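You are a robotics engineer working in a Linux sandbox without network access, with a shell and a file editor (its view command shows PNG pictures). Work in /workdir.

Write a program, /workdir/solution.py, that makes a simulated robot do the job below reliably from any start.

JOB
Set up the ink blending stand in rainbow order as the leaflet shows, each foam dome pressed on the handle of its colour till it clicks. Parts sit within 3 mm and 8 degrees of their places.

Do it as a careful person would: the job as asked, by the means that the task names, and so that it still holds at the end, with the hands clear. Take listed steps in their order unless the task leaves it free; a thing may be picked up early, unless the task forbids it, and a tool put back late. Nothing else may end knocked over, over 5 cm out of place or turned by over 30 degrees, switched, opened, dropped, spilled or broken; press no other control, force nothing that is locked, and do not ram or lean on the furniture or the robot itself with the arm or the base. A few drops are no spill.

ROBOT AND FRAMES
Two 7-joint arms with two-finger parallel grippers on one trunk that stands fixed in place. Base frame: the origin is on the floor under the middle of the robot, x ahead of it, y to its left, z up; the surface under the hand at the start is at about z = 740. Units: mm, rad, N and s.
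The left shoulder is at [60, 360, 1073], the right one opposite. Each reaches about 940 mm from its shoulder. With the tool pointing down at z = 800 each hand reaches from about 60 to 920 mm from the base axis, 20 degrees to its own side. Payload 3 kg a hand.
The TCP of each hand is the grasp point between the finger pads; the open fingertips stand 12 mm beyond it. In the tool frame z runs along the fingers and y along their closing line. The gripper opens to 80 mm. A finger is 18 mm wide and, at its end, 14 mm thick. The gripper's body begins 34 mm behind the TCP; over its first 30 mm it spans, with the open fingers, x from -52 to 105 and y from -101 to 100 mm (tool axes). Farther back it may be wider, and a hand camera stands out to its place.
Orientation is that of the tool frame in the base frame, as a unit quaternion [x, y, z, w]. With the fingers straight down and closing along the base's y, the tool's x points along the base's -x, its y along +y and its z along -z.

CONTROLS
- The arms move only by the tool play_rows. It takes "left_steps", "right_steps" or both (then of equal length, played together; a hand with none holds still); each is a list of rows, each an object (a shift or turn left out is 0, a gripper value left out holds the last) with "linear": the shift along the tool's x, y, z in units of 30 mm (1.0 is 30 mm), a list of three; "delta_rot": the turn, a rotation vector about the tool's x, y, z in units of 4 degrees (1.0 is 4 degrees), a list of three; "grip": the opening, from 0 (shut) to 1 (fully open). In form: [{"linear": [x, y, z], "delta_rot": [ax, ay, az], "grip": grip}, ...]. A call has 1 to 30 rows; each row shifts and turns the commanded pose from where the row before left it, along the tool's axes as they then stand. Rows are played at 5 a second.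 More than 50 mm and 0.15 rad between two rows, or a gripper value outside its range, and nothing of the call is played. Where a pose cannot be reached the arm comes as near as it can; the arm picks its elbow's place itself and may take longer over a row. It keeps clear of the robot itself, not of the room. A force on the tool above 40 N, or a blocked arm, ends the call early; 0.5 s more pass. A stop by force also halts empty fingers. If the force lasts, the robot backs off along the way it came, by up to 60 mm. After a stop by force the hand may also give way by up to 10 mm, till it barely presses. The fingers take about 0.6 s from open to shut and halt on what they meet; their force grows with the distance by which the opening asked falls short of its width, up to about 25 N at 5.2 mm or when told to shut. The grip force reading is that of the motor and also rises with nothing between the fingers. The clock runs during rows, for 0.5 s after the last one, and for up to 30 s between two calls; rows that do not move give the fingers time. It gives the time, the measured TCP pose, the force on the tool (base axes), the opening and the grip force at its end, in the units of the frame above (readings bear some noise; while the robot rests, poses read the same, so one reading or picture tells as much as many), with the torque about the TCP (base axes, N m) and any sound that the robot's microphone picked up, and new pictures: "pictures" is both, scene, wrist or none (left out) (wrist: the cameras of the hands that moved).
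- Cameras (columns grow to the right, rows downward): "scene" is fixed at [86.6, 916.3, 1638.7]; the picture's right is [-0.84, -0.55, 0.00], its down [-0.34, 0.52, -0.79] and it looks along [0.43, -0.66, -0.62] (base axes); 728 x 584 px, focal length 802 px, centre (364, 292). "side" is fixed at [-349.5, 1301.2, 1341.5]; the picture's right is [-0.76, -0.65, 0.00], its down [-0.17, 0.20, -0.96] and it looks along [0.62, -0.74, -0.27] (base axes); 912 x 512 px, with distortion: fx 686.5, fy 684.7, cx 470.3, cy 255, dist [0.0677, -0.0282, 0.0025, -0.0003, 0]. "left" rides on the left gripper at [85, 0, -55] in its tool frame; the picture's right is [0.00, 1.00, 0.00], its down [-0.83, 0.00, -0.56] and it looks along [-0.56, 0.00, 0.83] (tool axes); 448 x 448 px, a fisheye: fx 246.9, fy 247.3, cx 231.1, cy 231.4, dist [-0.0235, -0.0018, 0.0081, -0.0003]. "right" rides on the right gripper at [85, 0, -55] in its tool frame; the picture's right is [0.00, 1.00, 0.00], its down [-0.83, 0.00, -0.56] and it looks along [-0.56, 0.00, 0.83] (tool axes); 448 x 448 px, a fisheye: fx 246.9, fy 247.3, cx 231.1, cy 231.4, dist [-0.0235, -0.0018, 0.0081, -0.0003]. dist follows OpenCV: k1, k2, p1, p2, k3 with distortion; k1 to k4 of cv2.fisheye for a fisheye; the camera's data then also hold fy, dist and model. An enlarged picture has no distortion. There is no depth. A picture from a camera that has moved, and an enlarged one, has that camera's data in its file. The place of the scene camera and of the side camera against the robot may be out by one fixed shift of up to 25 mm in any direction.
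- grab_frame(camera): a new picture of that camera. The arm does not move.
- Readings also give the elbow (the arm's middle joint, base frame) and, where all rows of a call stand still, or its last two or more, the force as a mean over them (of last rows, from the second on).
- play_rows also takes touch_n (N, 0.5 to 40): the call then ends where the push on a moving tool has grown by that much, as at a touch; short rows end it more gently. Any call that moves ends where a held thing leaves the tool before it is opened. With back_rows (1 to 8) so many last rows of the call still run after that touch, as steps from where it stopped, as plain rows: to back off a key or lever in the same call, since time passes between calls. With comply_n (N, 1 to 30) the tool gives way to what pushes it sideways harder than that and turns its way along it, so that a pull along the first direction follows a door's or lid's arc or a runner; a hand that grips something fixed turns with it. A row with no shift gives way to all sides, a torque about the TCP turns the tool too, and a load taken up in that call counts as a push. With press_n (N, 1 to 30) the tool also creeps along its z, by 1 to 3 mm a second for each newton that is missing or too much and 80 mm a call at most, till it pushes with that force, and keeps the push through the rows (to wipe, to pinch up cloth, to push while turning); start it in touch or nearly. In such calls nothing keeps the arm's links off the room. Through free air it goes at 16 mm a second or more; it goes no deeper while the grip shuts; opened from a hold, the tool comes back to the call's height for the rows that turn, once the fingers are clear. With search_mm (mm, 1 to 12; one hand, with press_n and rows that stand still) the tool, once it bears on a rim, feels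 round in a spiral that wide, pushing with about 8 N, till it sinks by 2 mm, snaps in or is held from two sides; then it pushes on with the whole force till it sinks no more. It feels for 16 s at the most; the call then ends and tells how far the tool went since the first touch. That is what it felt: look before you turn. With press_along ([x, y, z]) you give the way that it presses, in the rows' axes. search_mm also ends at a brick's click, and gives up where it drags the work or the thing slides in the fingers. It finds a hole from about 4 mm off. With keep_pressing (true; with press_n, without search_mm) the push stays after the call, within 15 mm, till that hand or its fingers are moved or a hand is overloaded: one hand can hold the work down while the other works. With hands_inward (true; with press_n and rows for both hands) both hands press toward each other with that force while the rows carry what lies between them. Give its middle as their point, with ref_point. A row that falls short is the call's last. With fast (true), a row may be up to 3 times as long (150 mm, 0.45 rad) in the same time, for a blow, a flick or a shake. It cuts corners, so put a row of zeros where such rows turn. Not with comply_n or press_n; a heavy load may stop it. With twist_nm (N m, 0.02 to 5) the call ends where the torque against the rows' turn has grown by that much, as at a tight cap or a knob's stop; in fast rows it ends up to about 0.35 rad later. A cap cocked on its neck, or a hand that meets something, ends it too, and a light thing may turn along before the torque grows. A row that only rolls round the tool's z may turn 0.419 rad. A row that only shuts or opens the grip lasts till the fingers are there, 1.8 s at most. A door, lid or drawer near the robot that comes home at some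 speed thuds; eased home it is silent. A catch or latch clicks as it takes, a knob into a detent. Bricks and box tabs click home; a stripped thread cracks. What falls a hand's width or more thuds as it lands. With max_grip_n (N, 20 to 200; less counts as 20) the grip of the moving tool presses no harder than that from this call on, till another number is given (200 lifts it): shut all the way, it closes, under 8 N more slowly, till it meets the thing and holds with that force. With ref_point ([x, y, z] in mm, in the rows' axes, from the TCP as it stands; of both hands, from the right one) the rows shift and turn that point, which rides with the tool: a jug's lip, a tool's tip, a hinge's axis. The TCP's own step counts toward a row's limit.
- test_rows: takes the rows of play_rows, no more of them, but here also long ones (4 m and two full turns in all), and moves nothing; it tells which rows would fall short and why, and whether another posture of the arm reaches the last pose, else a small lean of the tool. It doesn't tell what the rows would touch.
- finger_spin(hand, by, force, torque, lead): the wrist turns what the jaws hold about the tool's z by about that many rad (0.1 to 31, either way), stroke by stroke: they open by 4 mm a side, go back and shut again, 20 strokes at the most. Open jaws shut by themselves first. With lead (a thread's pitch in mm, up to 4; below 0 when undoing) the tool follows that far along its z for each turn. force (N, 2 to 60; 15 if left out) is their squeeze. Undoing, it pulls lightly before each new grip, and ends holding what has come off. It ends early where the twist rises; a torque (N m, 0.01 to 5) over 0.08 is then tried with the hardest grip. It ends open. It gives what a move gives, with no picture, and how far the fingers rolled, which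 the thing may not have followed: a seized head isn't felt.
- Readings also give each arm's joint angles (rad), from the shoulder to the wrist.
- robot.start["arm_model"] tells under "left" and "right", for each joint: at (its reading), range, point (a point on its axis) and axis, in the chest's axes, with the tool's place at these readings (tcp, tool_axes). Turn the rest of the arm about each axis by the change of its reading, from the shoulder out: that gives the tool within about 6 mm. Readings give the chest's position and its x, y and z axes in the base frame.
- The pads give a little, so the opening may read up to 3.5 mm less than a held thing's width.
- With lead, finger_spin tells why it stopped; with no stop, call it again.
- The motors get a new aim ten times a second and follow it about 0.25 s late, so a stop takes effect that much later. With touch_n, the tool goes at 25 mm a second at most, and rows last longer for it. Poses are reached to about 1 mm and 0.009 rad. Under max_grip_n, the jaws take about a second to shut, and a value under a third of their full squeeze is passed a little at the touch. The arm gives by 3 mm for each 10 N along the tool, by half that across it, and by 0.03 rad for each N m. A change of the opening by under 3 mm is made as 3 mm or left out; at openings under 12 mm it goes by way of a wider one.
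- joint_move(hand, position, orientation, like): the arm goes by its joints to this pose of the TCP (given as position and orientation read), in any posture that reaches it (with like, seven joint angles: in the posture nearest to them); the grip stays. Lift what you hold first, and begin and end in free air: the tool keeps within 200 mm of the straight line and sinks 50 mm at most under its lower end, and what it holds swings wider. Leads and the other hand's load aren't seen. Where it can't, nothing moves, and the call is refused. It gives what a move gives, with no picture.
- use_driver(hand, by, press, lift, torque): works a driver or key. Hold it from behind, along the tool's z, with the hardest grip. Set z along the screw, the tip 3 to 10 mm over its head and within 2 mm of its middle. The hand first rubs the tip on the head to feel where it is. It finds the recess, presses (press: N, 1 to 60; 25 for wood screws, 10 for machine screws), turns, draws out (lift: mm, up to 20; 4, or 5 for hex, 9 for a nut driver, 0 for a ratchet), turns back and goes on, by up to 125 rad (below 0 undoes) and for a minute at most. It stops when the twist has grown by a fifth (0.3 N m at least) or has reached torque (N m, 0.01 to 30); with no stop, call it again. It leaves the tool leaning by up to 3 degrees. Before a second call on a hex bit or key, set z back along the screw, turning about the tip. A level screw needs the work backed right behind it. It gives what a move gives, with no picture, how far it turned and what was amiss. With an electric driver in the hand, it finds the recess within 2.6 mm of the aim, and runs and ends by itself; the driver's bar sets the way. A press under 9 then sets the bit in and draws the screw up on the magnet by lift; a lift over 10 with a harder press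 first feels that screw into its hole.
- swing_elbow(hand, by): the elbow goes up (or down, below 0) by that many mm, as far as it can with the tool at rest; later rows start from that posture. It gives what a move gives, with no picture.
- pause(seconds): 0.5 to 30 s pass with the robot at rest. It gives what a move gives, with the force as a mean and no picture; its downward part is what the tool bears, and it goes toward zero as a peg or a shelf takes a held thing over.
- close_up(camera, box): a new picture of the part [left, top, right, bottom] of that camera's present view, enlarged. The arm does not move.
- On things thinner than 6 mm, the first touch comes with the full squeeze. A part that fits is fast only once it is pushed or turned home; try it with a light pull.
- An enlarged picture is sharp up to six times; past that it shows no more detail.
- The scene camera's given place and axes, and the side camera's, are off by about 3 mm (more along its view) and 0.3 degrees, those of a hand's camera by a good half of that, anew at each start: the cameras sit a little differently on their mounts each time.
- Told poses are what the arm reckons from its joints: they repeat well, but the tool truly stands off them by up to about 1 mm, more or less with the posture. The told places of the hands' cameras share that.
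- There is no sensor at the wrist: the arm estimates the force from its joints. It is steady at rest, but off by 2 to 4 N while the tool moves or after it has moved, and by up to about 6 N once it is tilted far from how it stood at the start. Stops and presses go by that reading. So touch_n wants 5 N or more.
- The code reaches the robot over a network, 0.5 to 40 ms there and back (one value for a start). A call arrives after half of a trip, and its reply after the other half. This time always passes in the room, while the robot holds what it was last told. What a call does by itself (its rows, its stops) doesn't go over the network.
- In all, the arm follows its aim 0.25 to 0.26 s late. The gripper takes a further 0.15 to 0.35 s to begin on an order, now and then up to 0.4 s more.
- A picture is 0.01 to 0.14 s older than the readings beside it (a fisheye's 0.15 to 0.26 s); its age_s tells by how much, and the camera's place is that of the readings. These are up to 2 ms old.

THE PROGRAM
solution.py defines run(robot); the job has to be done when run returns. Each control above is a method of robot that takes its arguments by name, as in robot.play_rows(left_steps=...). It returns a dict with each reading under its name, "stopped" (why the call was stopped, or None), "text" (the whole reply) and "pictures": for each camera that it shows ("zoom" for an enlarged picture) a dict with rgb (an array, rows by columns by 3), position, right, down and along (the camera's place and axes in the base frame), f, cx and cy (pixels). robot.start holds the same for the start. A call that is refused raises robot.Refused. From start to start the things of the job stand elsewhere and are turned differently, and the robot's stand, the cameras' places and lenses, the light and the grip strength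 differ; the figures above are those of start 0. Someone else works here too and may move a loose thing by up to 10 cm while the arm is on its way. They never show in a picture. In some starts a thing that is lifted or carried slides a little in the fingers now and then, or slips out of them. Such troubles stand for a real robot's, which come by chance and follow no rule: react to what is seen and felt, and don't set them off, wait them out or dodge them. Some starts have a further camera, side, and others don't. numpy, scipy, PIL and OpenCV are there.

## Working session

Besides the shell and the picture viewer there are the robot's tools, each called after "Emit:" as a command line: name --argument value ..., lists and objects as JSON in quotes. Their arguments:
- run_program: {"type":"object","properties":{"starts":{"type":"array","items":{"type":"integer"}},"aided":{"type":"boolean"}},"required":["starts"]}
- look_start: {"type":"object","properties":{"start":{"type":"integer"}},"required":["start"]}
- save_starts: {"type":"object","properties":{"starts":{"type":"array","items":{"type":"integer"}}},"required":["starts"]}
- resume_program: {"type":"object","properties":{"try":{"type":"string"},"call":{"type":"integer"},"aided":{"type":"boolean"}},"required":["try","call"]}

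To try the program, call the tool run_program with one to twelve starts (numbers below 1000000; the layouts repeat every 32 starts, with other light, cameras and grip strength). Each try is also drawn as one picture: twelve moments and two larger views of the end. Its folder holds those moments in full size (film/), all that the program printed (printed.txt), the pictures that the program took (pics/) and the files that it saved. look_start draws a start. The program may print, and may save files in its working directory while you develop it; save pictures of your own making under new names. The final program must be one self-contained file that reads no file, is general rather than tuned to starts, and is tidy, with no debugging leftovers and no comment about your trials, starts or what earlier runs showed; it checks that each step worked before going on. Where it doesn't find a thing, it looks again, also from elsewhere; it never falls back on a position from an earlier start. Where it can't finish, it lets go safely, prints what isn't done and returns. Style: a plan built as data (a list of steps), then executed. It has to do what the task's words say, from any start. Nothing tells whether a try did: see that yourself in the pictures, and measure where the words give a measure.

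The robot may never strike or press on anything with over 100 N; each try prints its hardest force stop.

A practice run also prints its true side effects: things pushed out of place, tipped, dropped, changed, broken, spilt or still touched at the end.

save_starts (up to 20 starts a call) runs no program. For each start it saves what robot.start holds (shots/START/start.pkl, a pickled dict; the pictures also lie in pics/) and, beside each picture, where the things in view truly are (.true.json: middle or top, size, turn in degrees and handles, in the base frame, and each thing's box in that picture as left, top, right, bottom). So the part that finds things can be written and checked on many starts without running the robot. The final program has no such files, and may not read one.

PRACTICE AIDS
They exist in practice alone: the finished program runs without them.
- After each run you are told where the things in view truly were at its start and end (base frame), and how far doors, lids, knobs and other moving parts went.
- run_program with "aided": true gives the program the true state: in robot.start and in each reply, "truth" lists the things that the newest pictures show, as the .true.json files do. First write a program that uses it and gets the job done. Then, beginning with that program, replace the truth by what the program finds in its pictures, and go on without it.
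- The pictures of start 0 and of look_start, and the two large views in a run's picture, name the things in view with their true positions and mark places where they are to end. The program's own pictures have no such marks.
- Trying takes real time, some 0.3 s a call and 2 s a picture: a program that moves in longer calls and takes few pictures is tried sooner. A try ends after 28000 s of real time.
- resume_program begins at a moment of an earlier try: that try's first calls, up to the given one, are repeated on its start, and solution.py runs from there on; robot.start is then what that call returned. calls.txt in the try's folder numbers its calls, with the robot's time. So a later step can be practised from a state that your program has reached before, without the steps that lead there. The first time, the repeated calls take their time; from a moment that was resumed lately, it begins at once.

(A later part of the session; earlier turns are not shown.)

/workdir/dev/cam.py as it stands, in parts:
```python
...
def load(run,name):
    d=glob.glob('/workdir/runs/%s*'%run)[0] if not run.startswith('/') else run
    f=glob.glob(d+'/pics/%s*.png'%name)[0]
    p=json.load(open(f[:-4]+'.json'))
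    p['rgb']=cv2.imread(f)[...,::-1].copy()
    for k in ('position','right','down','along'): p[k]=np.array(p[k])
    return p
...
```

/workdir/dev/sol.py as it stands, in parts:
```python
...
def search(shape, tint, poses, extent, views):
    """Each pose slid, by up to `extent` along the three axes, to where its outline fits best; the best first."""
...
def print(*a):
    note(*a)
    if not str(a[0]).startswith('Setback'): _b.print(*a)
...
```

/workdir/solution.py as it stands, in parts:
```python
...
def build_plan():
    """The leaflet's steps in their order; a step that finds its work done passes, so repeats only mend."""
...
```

View /workdir/runs/033_start2059/film.png

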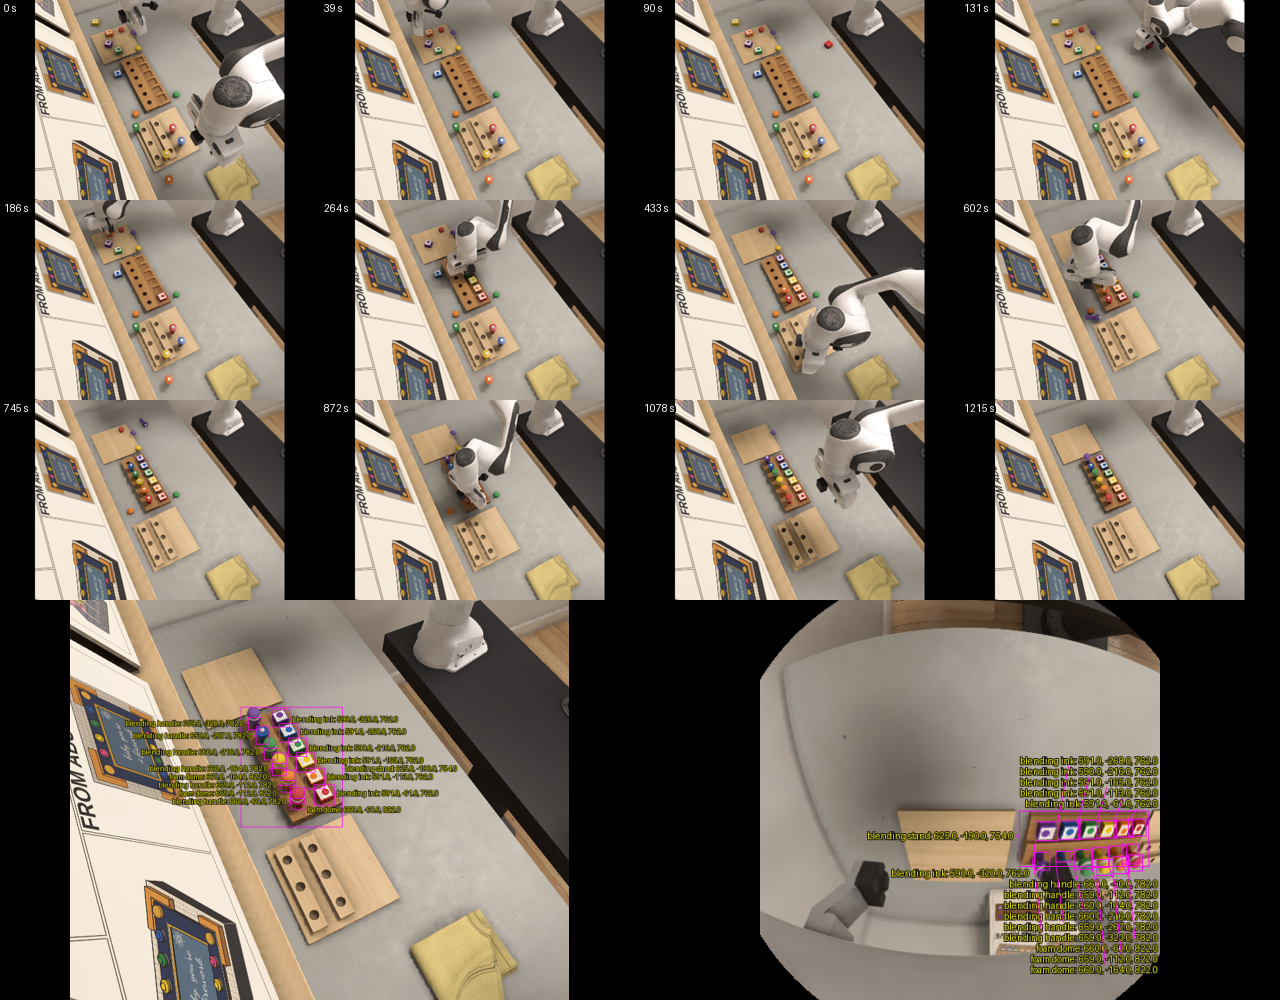

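View /workdir/pics/ends.png

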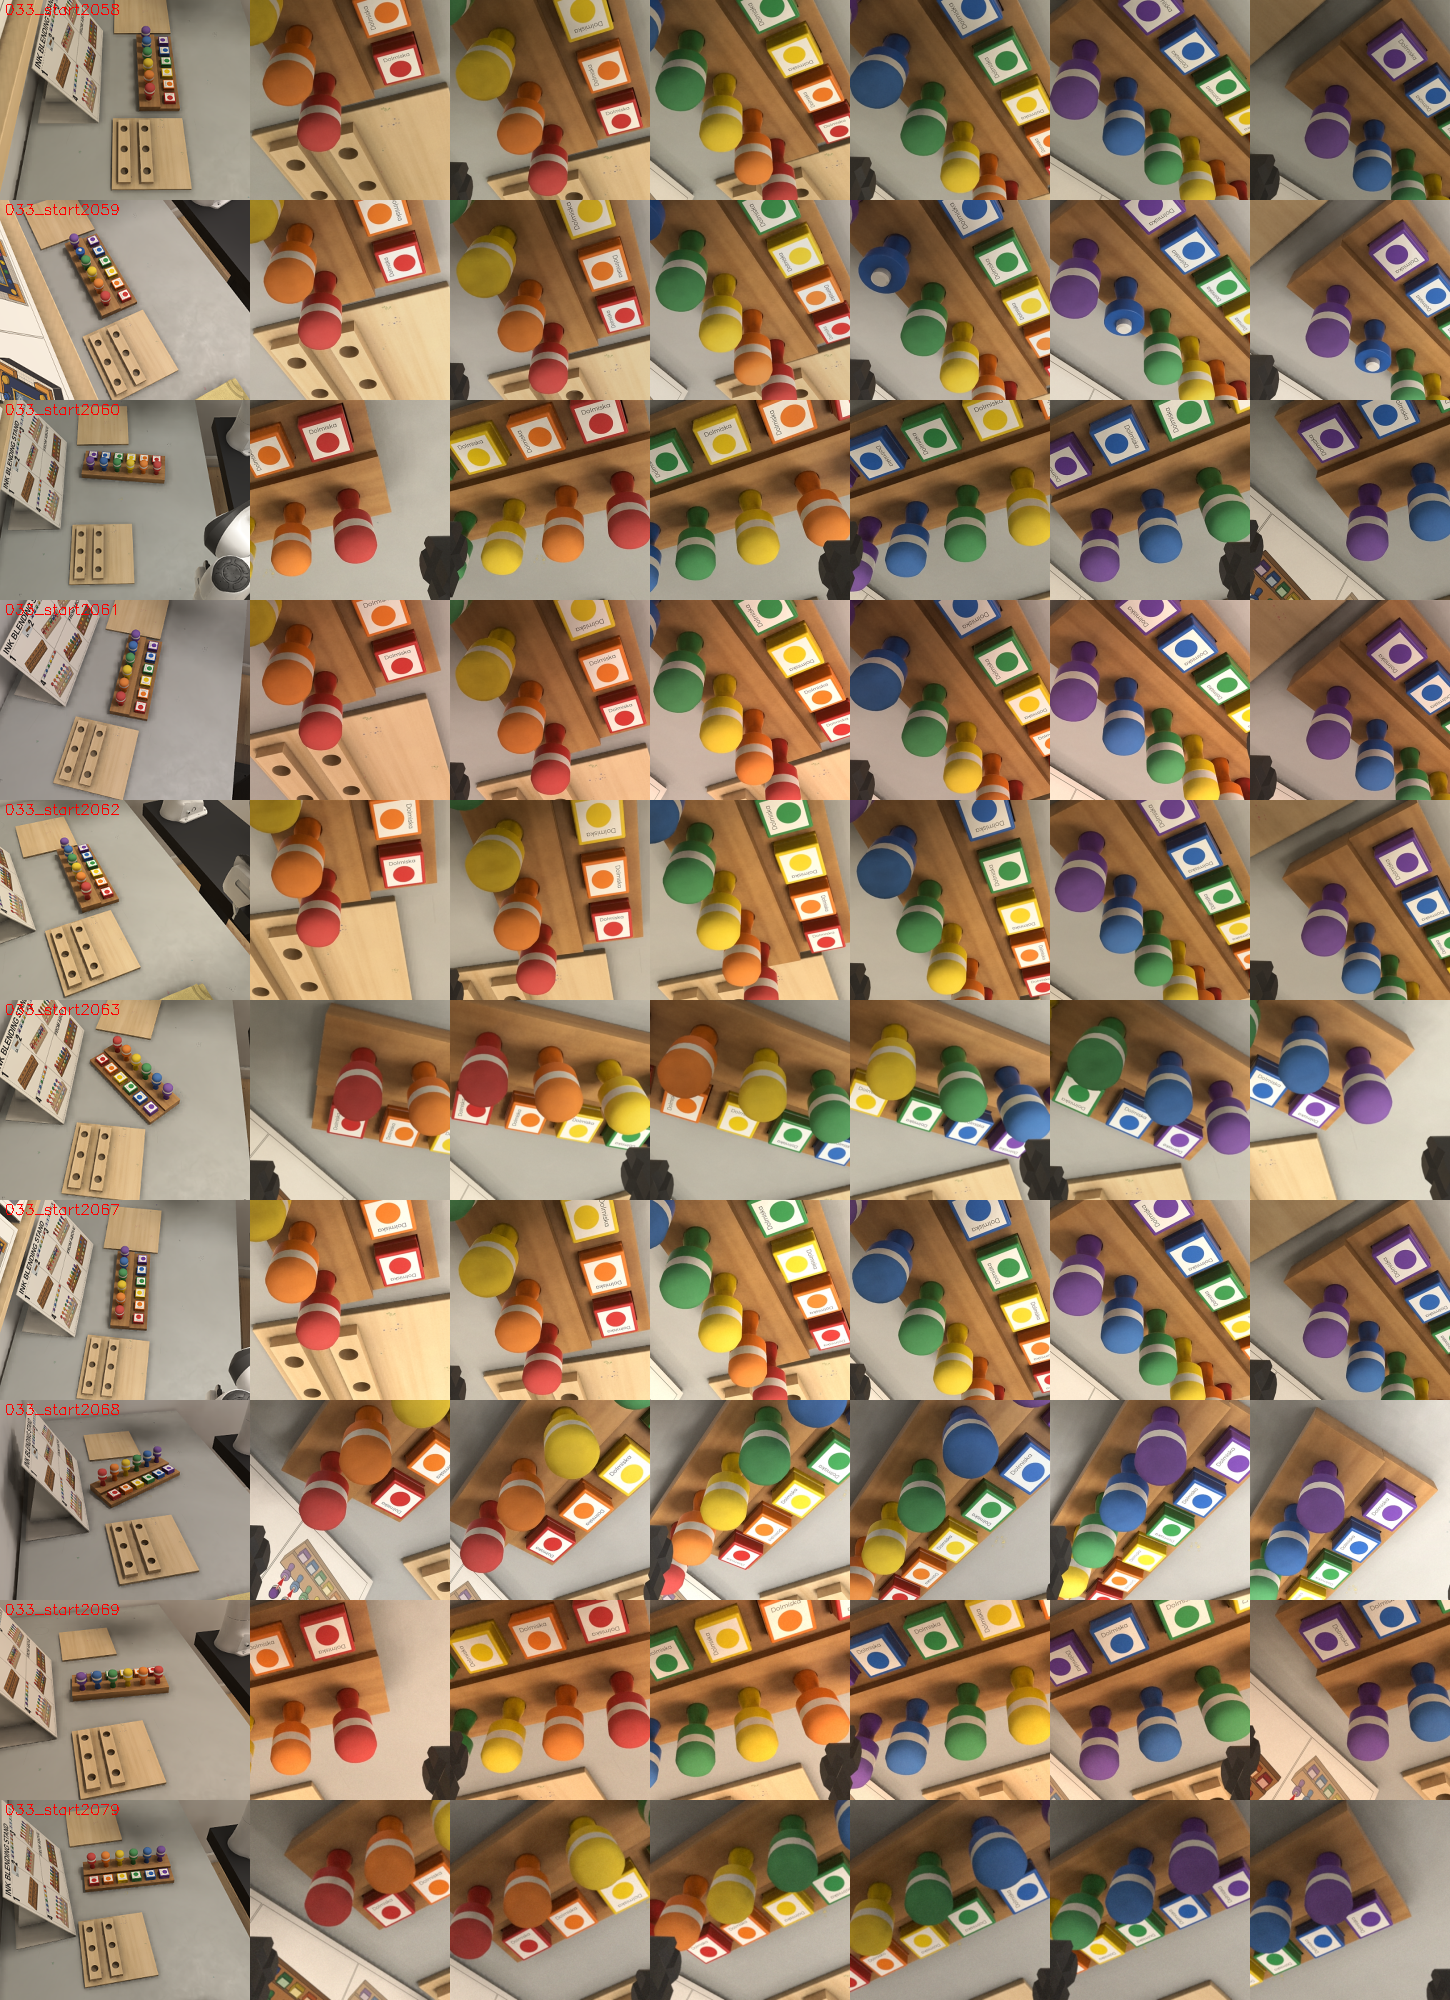

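```bash
cd /workdir && awk '$2>1010 && $2<1100' runs/033_start2059/calls.txt | cut -c1-200 | paste - - - | head -40; ls runs/033_start2059/pics | tail -120 | tr '\n' ' '; ls runs/033_start2059/film
```

```text
692 1011.0 s play_rows	693 1017.2 s play_rows	694 1020.0 s play_rows
695 1020.0 s grab_frame	696 1022.9 s play_rows	697 1022.9 s test_rows
698 1027.1 s play_rows	699 1027.1 s close_up	700 1027.2 s test_rows
701 1029.1 s play_rows	702 1029.2 s close_up	703 1029.2 s test_rows
704 1031.6 s play_rows	705 1031.6 s close_up	706 1032.1 s test_rows
707 1034.2 s play_rows	708 1034.3 s close_up	709 1034.3 s test_rows
710 1036.3 s play_rows	711 1036.3 s close_up	712 1036.4 s test_rows
713 1038.7 s play_rows	714 1038.8 s close_up	715 1039.0 s test_rows
716 1041.2 s play_rows	717 1041.2 s close_up	718 1041.3 s test_rows
719 1043.4 s play_rows	720 1043.5 s close_up	721 1043.5 s test_rows
722 1045.8 s play_rows	723 1045.9 s close_up	724 1050.7 s play_rows
725 1052.8 s play_rows	726 1054.4 s play_rows	727 1056.0 s play_rows
728 1058.3 s play_rows	729 1059.9 s play_rows	730 1061.5 s play_rows
731 1065.9 s play_rows	732 1068.3 s play_rows	733 1070.6 s play_rows
734 1072.2 s play_rows	735 1073.8 s play_rows	736 1076.1 s play_rows
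737 1077.7 s play_rows	738 1079.3 s play_rows	739 1083.5 s play_rows
740 1086.5 s play_rows	741 1086.5 s grab_frame	742 1089.4 s play_rows
743 1089.5 s test_rows	744 1093.6 s play_rows	745 1093.7 s close_up
746 1093.7 s test_rows	747 1095.7 s play_rows	748 1095.7 s close_up
749 1095.8 s test_rows	750 1098.1 s play_rows	751 1098.1 s close_up
752 1098.4 s test_rows		
790_right.json 790_right.png 791_left.json 791_left.png 791_right.json 791_right.png 792_left.json 792_left.png 792_right.json 792_right.png 793_left.json 793_left.png 793_right.json 793_right.png 795_left.json 795_left.png 795_right.json 795_right.png 798_right.json 798_right.png 802_zoom.json 802_zoom.png 805_zoom.json 805_zoom.png 808_zoom.json 808_zoom.png 811_zoom.json 811_zoom.png 814_zoom.json 814_zoom.png 817_zoom.json 817_zoom.png 819_left.json 819_left.png 819_right.json 819_right.png 820_left.json 820_left.png 820_right.json 820_right.png 821_left.json 821_left.png 821_right.json 821_right.png 822_left.json 822_left.png 822_right.json 822_right.png 823_left.json 823_left.png 823_right.json 823_right.png 824_left.json 824_left.png 824_right.json 824_right.png 828_left.json 828_left.png 828_right.json 828_right.png 829_left.json 829_left.png 829_right.json 829_right.png 830_left.json 830_left.png 830_right.json 830_right.png 832_left.json 832_left.png 832_right.json 832_right.png 833_left.json 833_left.png 833_right.json 833_right.png 834_left.json 834_left.png 834_right.json 834_right.png 840_right.json 840_right.png 841_zoom.json 841_zoom.png 844_zoom.json 844_zoom.png 848_right.json 848_right.png 849_zoom.json 849_zoom.png 852_zoom.json 852_zoom.png 856_zoom.json 856_zoom.png 864_zoom.json 864_zoom.png 867_right.json 867_right.png 870_zoom.json 870_zoom.png 877_zoom.json 877_zoom.png 886_right.json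 886_right.png 887_zoom.json 887_zoom.png 888_zoom.json 888_zoom.png 891_right.json 891_right.png 892_zoom.json 892_zoom.png 893_zoom.json 893_zoom.png 896_right.json 896_right.png 897_zoom.json 897_zoom.png 898_zoom.json 898_zoom.png 00_0s.png
01_39s.png
02_90s.png
03_131s.png
04_186s.png
05_264s.png
06_433s.png
07_602s.png
08_745s.png
09_872s.png
10_1078s.png
11_1215s.png
```

```bash
cd /workdir && python3 - <<'EOF'
import json,glob,numpy as np
d='runs/033_start2059/pics/'
fs=sorted(glob.glob(d+'*.json'),key=lambda f:int(f.split('/')[-1].split('_')[0]))
print(open(fs[-1]).read()[:600])
for f in fs:
    n=int(f.split('/')[-1].split('_')[0])
    if 690<n<765:
        j=json.load(open(f)); print(f.split('/')[-1], np.round(j['position']), np.round(j['along'],2))
EOF
awk '$1>668 && $1<697' runs/033_start2059/calls.txt | paste - - - -
```

```text
{"position": [526.3, -415.3, 969.6], "right": [-0.7843, 0.6204, -0.0052], "down": [0.5111, 0.6509, 0.5613], "along": [0.3517, 0.4376, -0.8275], "f": 629.2, "cx": 304.9, "cy": 174.2, "age_s": 0.212}
693_right.json [618. -89. 943.] [ 0.28 -0.49 -0.83]
696_zoom.json [619. -90. 910.] [ 0.27 -0.5  -0.82]
705_zoom.json [619. -89. 920.] [ 0.28 -0.5  -0.82]
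708_right.json [432. -79. 894.] [ 0.58  0.22 -0.78]
709_zoom.json [432. -79. 894.] [ 0.58  0.22 -0.78]
712_zoom.json [436. -74. 839.] [ 0.53  0.17 -0.83]
717_zoom.json [435. -74. 850.] [ 0.53  0.17 -0.83]
721_right.json [ 599. -154.  941.] [ 0.41 -0.39 -0.83]
724_zoom.json [ 599. -154.  910.] [ 0.4  -0.4  -0.82]
730_zoom.json [ 599. -154.  922.] [ 0.4  -0.39 -0.83]
735_left.json [782. 170. 863.] [ 0.72 -0.44 -0.54]
736_zoom.json [782. 170. 863.] [ 0.72 -0.44 -0.54]
739_zoom.json [778. 170. 802.] [ 0.72 -0.45 -0.52]
744_zoom.json [779. 170. 811.] [ 0.72 -0.45 -0.52]
750_right.json [ 360. -273. 1064.] [ 0.56  0.   -0.83]
755_zoom.json [630.  76. 966.] [ 0.56 -0.03 -0.83]
758_zoom.json [632. 120. 968.] [ 0.56 -0.08 -0.83]
761_zoom.json [630.  -4. 969.] [ 0.56  0.05 -0.83]
764_zoom.json [630.  57. 968.] [ 0.56 -0.03 -0.82]
669 972.0 s close_up	670 972.2 s test_rows	671 974.1 s play_rows	672 976.5 s play_rows
673 978.0 s play_rows	674 979.8 s play_rows	675 979.8 s close_up	676 985.4 s play_rows
677 987.2 s joint_move	678 987.2 s test_rows	679 992.8 s play_rows	680 992.8 s grab_frame
681 992.9 s close_up	682 994.8 s test_rows	683 997.0 s play_rows	684 997.0 s close_up
685 998.3 s play_rows	686 1000.4 s play_rows	687 1002.1 s play_rows	688 1003.9 s play_rows
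689 1003.9 s close_up	690 1005.4 s test_rows	691 1009.7 s play_rows	692 1011.0 s play_rows
693 1017.2 s play_rows	694 1020.0 s play_rows	695 1020.0 s grab_frame	696 1022.9 s play_rows
```

```bash
cd /workdir && ls runs/*/log.txt 2>/dev/null | wc -l; grep -l "left the fingers" runs/*/log.txt 2>/dev/null | wc -l; f=$(grep -l "dome has left the fingers" runs/0[23]*/printed.txt | tail -12); echo $f; g=$(grep -l "left the tool" runs/030*/log.txt | head -1); grep -n -B6 -A8 "left the tool" $g | cut -c1-190 | head -50; cat dev/x_drop.py | head -40
```

```text
84
17
runs/028_start26/printed.txt runs/028_start28/printed.txt runs/031_start2057/printed.txt runs/033_start2059/printed.txt runs/033_start2060/printed.txt
63-    studied blue ink [896.0, -402.0, 749.0] 3 sup [1.0] ([893.0, -404.6, 751.6], [-0.01, -0.0, 1.0])
64-    grasp right c12.6 [890.0, -408.0, 759.0] tilt 30 roll 4 bend 33 o57
65-    seen blue ink [893.1, -403.9, 740.1] tilt 0.4 sup 0.99 moved 0.9
66-    grasp right c11.9 [890.0, -407.0, 760.0] tilt 29 roll 4 bend 34 o57
67-    seen blue ink [893.3, -403.4, 739.2] tilt 0.0 sup 0.7 moved 1.1
68-    shut 36.0 40.0 at [-0.1, -0.2, 0.2]
69:    ! t 205.3 stopped in row 6 (right hand): the held thing left the tool {} [1.3, 1.0, 0.2]
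70-    stuck right [889.7, -406.8, 799.3] for [890.1, -406.9, 799.2] [-0.3, 1.2, 0.3, 1.0, 0.2, 0.7, -1.2]
71:Setback: the right arm did not get there: stopped in row 6 (right hand): the held thing left the tool; the commanded pose is now the measured one
72-Setback: the blue ink has left the fingers
73-blue ink  t 207.1 q3 [-0.4, 0.3] real 419
74-    studied blue ink [864.0, -400.0, 765.0] 3 sup [1.0] ([890.1, -401.2, 752.2], [-0.01, -0.0, 1.0])
75-    grasp right c11.0 [890.0, -401.0, 769.0] tilt 20 roll 9 bend 51 o48 direct
76-    seen blue ink [890.8, -400.4, 739.9] tilt 0.2 sup 1.0 moved 1.1
77-    grasp right c10.7 [891.0, -400.0, 769.0] tilt 20 roll 9 bend 52 o48 direct
78-    seen blue ink [890.7, -400.2, 739.4] tilt 0.3 sup 1.0 moved 0.5
79-    shut 34.9 40.0 at [0.3, -0.2, -0.8]
--
283-blue dome  t 820.9 q3 [0.3, -0.2] real 1627
284-    grasp right c2.4 [551.0, 273.0, 765.0] tilt 14 roll 7 bend 47 o43 direct
285-    seen blue dome [548.4, 273.1, 749.2] tilt 0.4 sup 1.0 moved 2.2
286-    grasp right c1.7 [548.0, 273.0, 765.0] tilt 9 roll 7 bend 50 o43 direct
287-    seen blue dome [547.9, 273.5, 748.7] tilt 0.0 sup 1.0 moved 0.8
288-    shut 24.5 13.8 at [-0.0, 0.0, -0.9]
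289:    ! t 845.7 stopped in row 6 (right hand): the held thing left the tool {} [0.8, -0.4, -0.2]
290-    stuck right [548.0, 273.7, 804.0] for [547.9, 273.5, 803.7] [0.7, 1.2, 0.3, 1.0, -0.2, 0.9, -0.9]
291:Setback: the right arm did not get there: stopped in row 6 (right hand): the held thing left the tool; the commanded pose is now the measured one
292-Setback: the blue dome has left the fingers
293-blue dome  t 847.4 q3 [-0.1, 0.4] real 1660
294-    studied blue dome [552.0, 276.0, 754.0] 3 sup [1.0, 0.18] ([549.3, 276.4, 761.1], [-0.0, -0.01, 1.0])
295-    grasp right c2.0 [549.0, 276.0, 765.0] tilt 10 roll -19 bend 43 o43 direct
296-    seen blue dome [547.6, 275.8, 749.1] tilt 0.6 sup 1.0 moved 1.9
297-    grasp right c1.3 [548.0, 276.0, 765.0] tilt 9 roll -19 bend 44 o43 direct
298-    seen blue dome [547.5, 276.0, 748.8] tilt 0.0 sup 1.0 moved 0.4
299-    shut 24.1 12.6 at [-0.5, -1.0, 0.5]

# drops put in on purpose: every listed part is let go once on its way
DROP = {("ink", "red"), ("ink", "green"), ("ink", "blue"), ("handle", "red"), ("handle", "green"), ("dome", "red"), ("dome", "green")}
_insert = Job.insert
def insert_with_drop(self, pose):
    part, arm = self.load.part, self.load.arm
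    if (part.kind, part.colour) in DROP:
        DROP.discard((part.kind, part.colour))
        rng = np.random.default_rng(int(self.readings["time"] * 10))
        rows = rows_between(arm.path(self.route(arm, shifted(pose, Z * 63)), 45))
        k = int(len(rows) * rng.uniform(0.3, 0.95))
        rows = rows[:k + 2][:30]
        rows[max(len(rows) - 3, 0)]["grip"] = 0.75
        arm.play(rows)
        note("DROPPED", part, r1(arm.pose[:3, 3]))
        arm.grip(0)
        raise Setback("dropped")
    return _insert(self, pose)
Job.insert = insert_with_drop
def build_plan():
    C = ("red", "green")
    return ([("survey",)] + [("seat", "ink", c) for c in ("red", "green", "blue")] + [("seat", "handle", c) for c in C]
            + [s for c in C for s in (("seat", "dome", c), ("press", c))] + [("inspect",), ("park",)])
```

```bash
cd /workdir && python3 - <<'EOF'
import glob,re,numpy as np
num=r'\[(-?[\d.]+), (-?[\d.]+), (-?[\d.]+)\]'
out=[]
for f in sorted(glob.glob('runs/*/log.txt')):
    L=open(f).read().splitlines()
    for i,l in enumerate(L):
        if l.startswith('    !') and 'left the tool' in l and 'stuck' in L[i+1]:
            row=re.search(r'row (\d+)',l).group(1)
            at,to=[np.array(m,float) for m in re.findall(num,L[i+1])[:2]]
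            m=[re.search(r'the (\w+ \w+) has left',x) for x in L[i:i+6]]; m=[x for x in m if x]
            if not m: continue
            name=m[0].group(1); end=None
            for x in L[i+2:]:
                if x.startswith('    seen '+name):
                    end=np.array(re.search(num,x).groups(),float); tilt=re.search(r'tilt ([\d.]+)',x).group(1); break
            d=(to-at)[:2]; n=np.linalg.norm(d)
            s='%s %-14s row %2s at %s togo %3.0f '%(f[5:-8],name,row,at.round(),n)
            if end is not None:
                e=(end-at)[:2]; s+='ran %3.0f along %4.0f tilt %s'%(np.linalg.norm(e), e@d/max(n,1e-9), tilt)
            out.append((name.split()[1],s))
for k,s in sorted(out): print(s)
EOF
```

```text
019_start1 yellow dome    row  7 at [ 620. -325.  879.] togo  56 ran 175 along  -49 tilt 163.5
019_start10 blue dome      row  7 at [ 598. -230.  882.] togo  82 ran  81 along  -77 tilt 161.3
019_start8 purple dome    row  8 at [ 530. -288.  881.] togo  80 ran 132 along -126 tilt 19.4
025_start80 green dome     row  4 at [564.  63. 869.] togo 249 ran  24 along  -24 tilt 2.1
025_start80 purple dome    row  6 at [ 631. -312.  882.] togo  51 ran  57 along  -57 tilt 0.9
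025_start80 purple dome    row  8 at [ 602. -356.  880.] togo 104 ran  72 along  -72 tilt 0.4
030_start1041 blue dome      row  6 at [548. 274. 804.] togo   0 ran   2 along   -2 tilt 0.6
030_start1046 purple dome    row  6 at [ 519. -594.  796.] togo   0 ran  34 along   28 tilt 101.9
019_start10 yellow handle  row  6 at [616. 111. 902.] togo 278 ran  36 along  -34 tilt 87.9
022_start35 green handle   row 22 at [ 455. -203.  902.] togo  29 ran  63 along  -38 tilt 84.4
022_start38 orange handle  row  6 at [691. 410. 802.] togo   1 ran  58 along  -21 tilt 83.5
023_start10 orange handle  row  6 at [ 423. -179.  840.] togo   1 ran   4 along    3 tilt 83.7
025_start102 blue handle    row  7 at [712.  90. 898.] togo 143 ran  74 along  -71 tilt 82.8
025_start76 orange handle  row  4 at [794. 177. 899.] togo 451 ran  54 along  -37 tilt 84.3
025_start76 yellow handle  row 12 at [584. -90. 895.] togo  89 ran  63 along  -54 tilt 87.2
025_start78 blue handle    row  6 at [704. 275. 849.] togo   0 ran   3 along   -1 tilt 0.9
025_start80 green handle   row  8 at [685. 236. 898.] togo 403 ran  74 along  -74 tilt 54.7
025_start80 orange handle  row  6 at [880. 161. 842.] togo   0 ran   6 along    2 tilt 82.7
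026_start109 purple handle  row 26 at [ 448. -324.  828.] togo   0 ran   4 along    4 tilt 83.2
026_start109 red handle     row  6 at [676.  52. 849.] togo   0 ran 252 along   65 tilt 83.7
030_start1042 purple handle  row  8 at [ 676. -204.  897.] togo 212 ran  94 along  -63 tilt 88.7
019_start10 yellow ink     row  6 at [ 735. -316.  808.] togo   0 ran  10 along   -5 tilt 0.3
019_start2 green ink      row  6 at [ 688. -381.  816.] togo   1 ran   7 along   -5 tilt 1.0
019_start8 yellow ink     row  6 at [ 542. -271.  846.] togo 187 ran  67 along  -54 tilt 89.0
020_start38 purple ink     row  7 at [ 740. -240.  832.] togo 134 ran  88 along  -88 tilt 0.5
022_start35 green ink      row 10 at [ 591. -115.  845.] togo   0 ran  12 along   12 tilt 90.9
022_start39 purple ink     row  7 at [ 700. -431.  839.] togo  66 ran 108 along  -78 tilt 89.9
023_start10 orange ink     row  6 at [ 673. -570.  816.] togo   1 ran   8 along    1 tilt 0.5
023_start10 orange ink     row  7 at [ 485. -365.  958.] togo 276 ran  58 along   58 tilt 176.4
025_start76 blue ink       row  4 at [ 652. -253.  792.] togo   0 ran   1 along    0 tilt 0.8
025_start78 orange ink     row  5 at [ 659. -422.  822.] togo 418 ran  31 along  -31 tilt 0.7
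030_start1041 blue ink       row  6 at [ 890. -407.  799.] togo   0 ran   6 along   -0 tilt 0.2
```

```bash
cd /workdir && md5sum solution.py runs/033_start2079/solution.py runs/031_start2048/solution.py && grep -cE "note\(|dbg|truth|open\(" solution.py; python3 -c "import solution; print(len(solution.build_plan()), 'steps')"; grep -c "has left the fingers" runs/033_*/printed.txt
```

```text
fdced4d4569753b1345608104d1605bf  solution.py
fdced4d4569753b1345608104d1605bf  runs/033_start2079/solution.py
fdced4d4569753b1345608104d1605bf  runs/031_start2048/solution.py
0
111 steps
runs/033_start2058/printed.txt:0
runs/033_start2059/printed.txt:4
runs/033_start2060/printed.txt:3
runs/033_start2061/printed.txt:1
runs/033_start2062/printed.txt:0
runs/033_start2063/printed.txt:0
runs/033_start2067/printed.txt:0
runs/033_start2068/printed.txt:0
runs/033_start2069/printed.txt:0
runs/033_start2079/printed.txt:0
```

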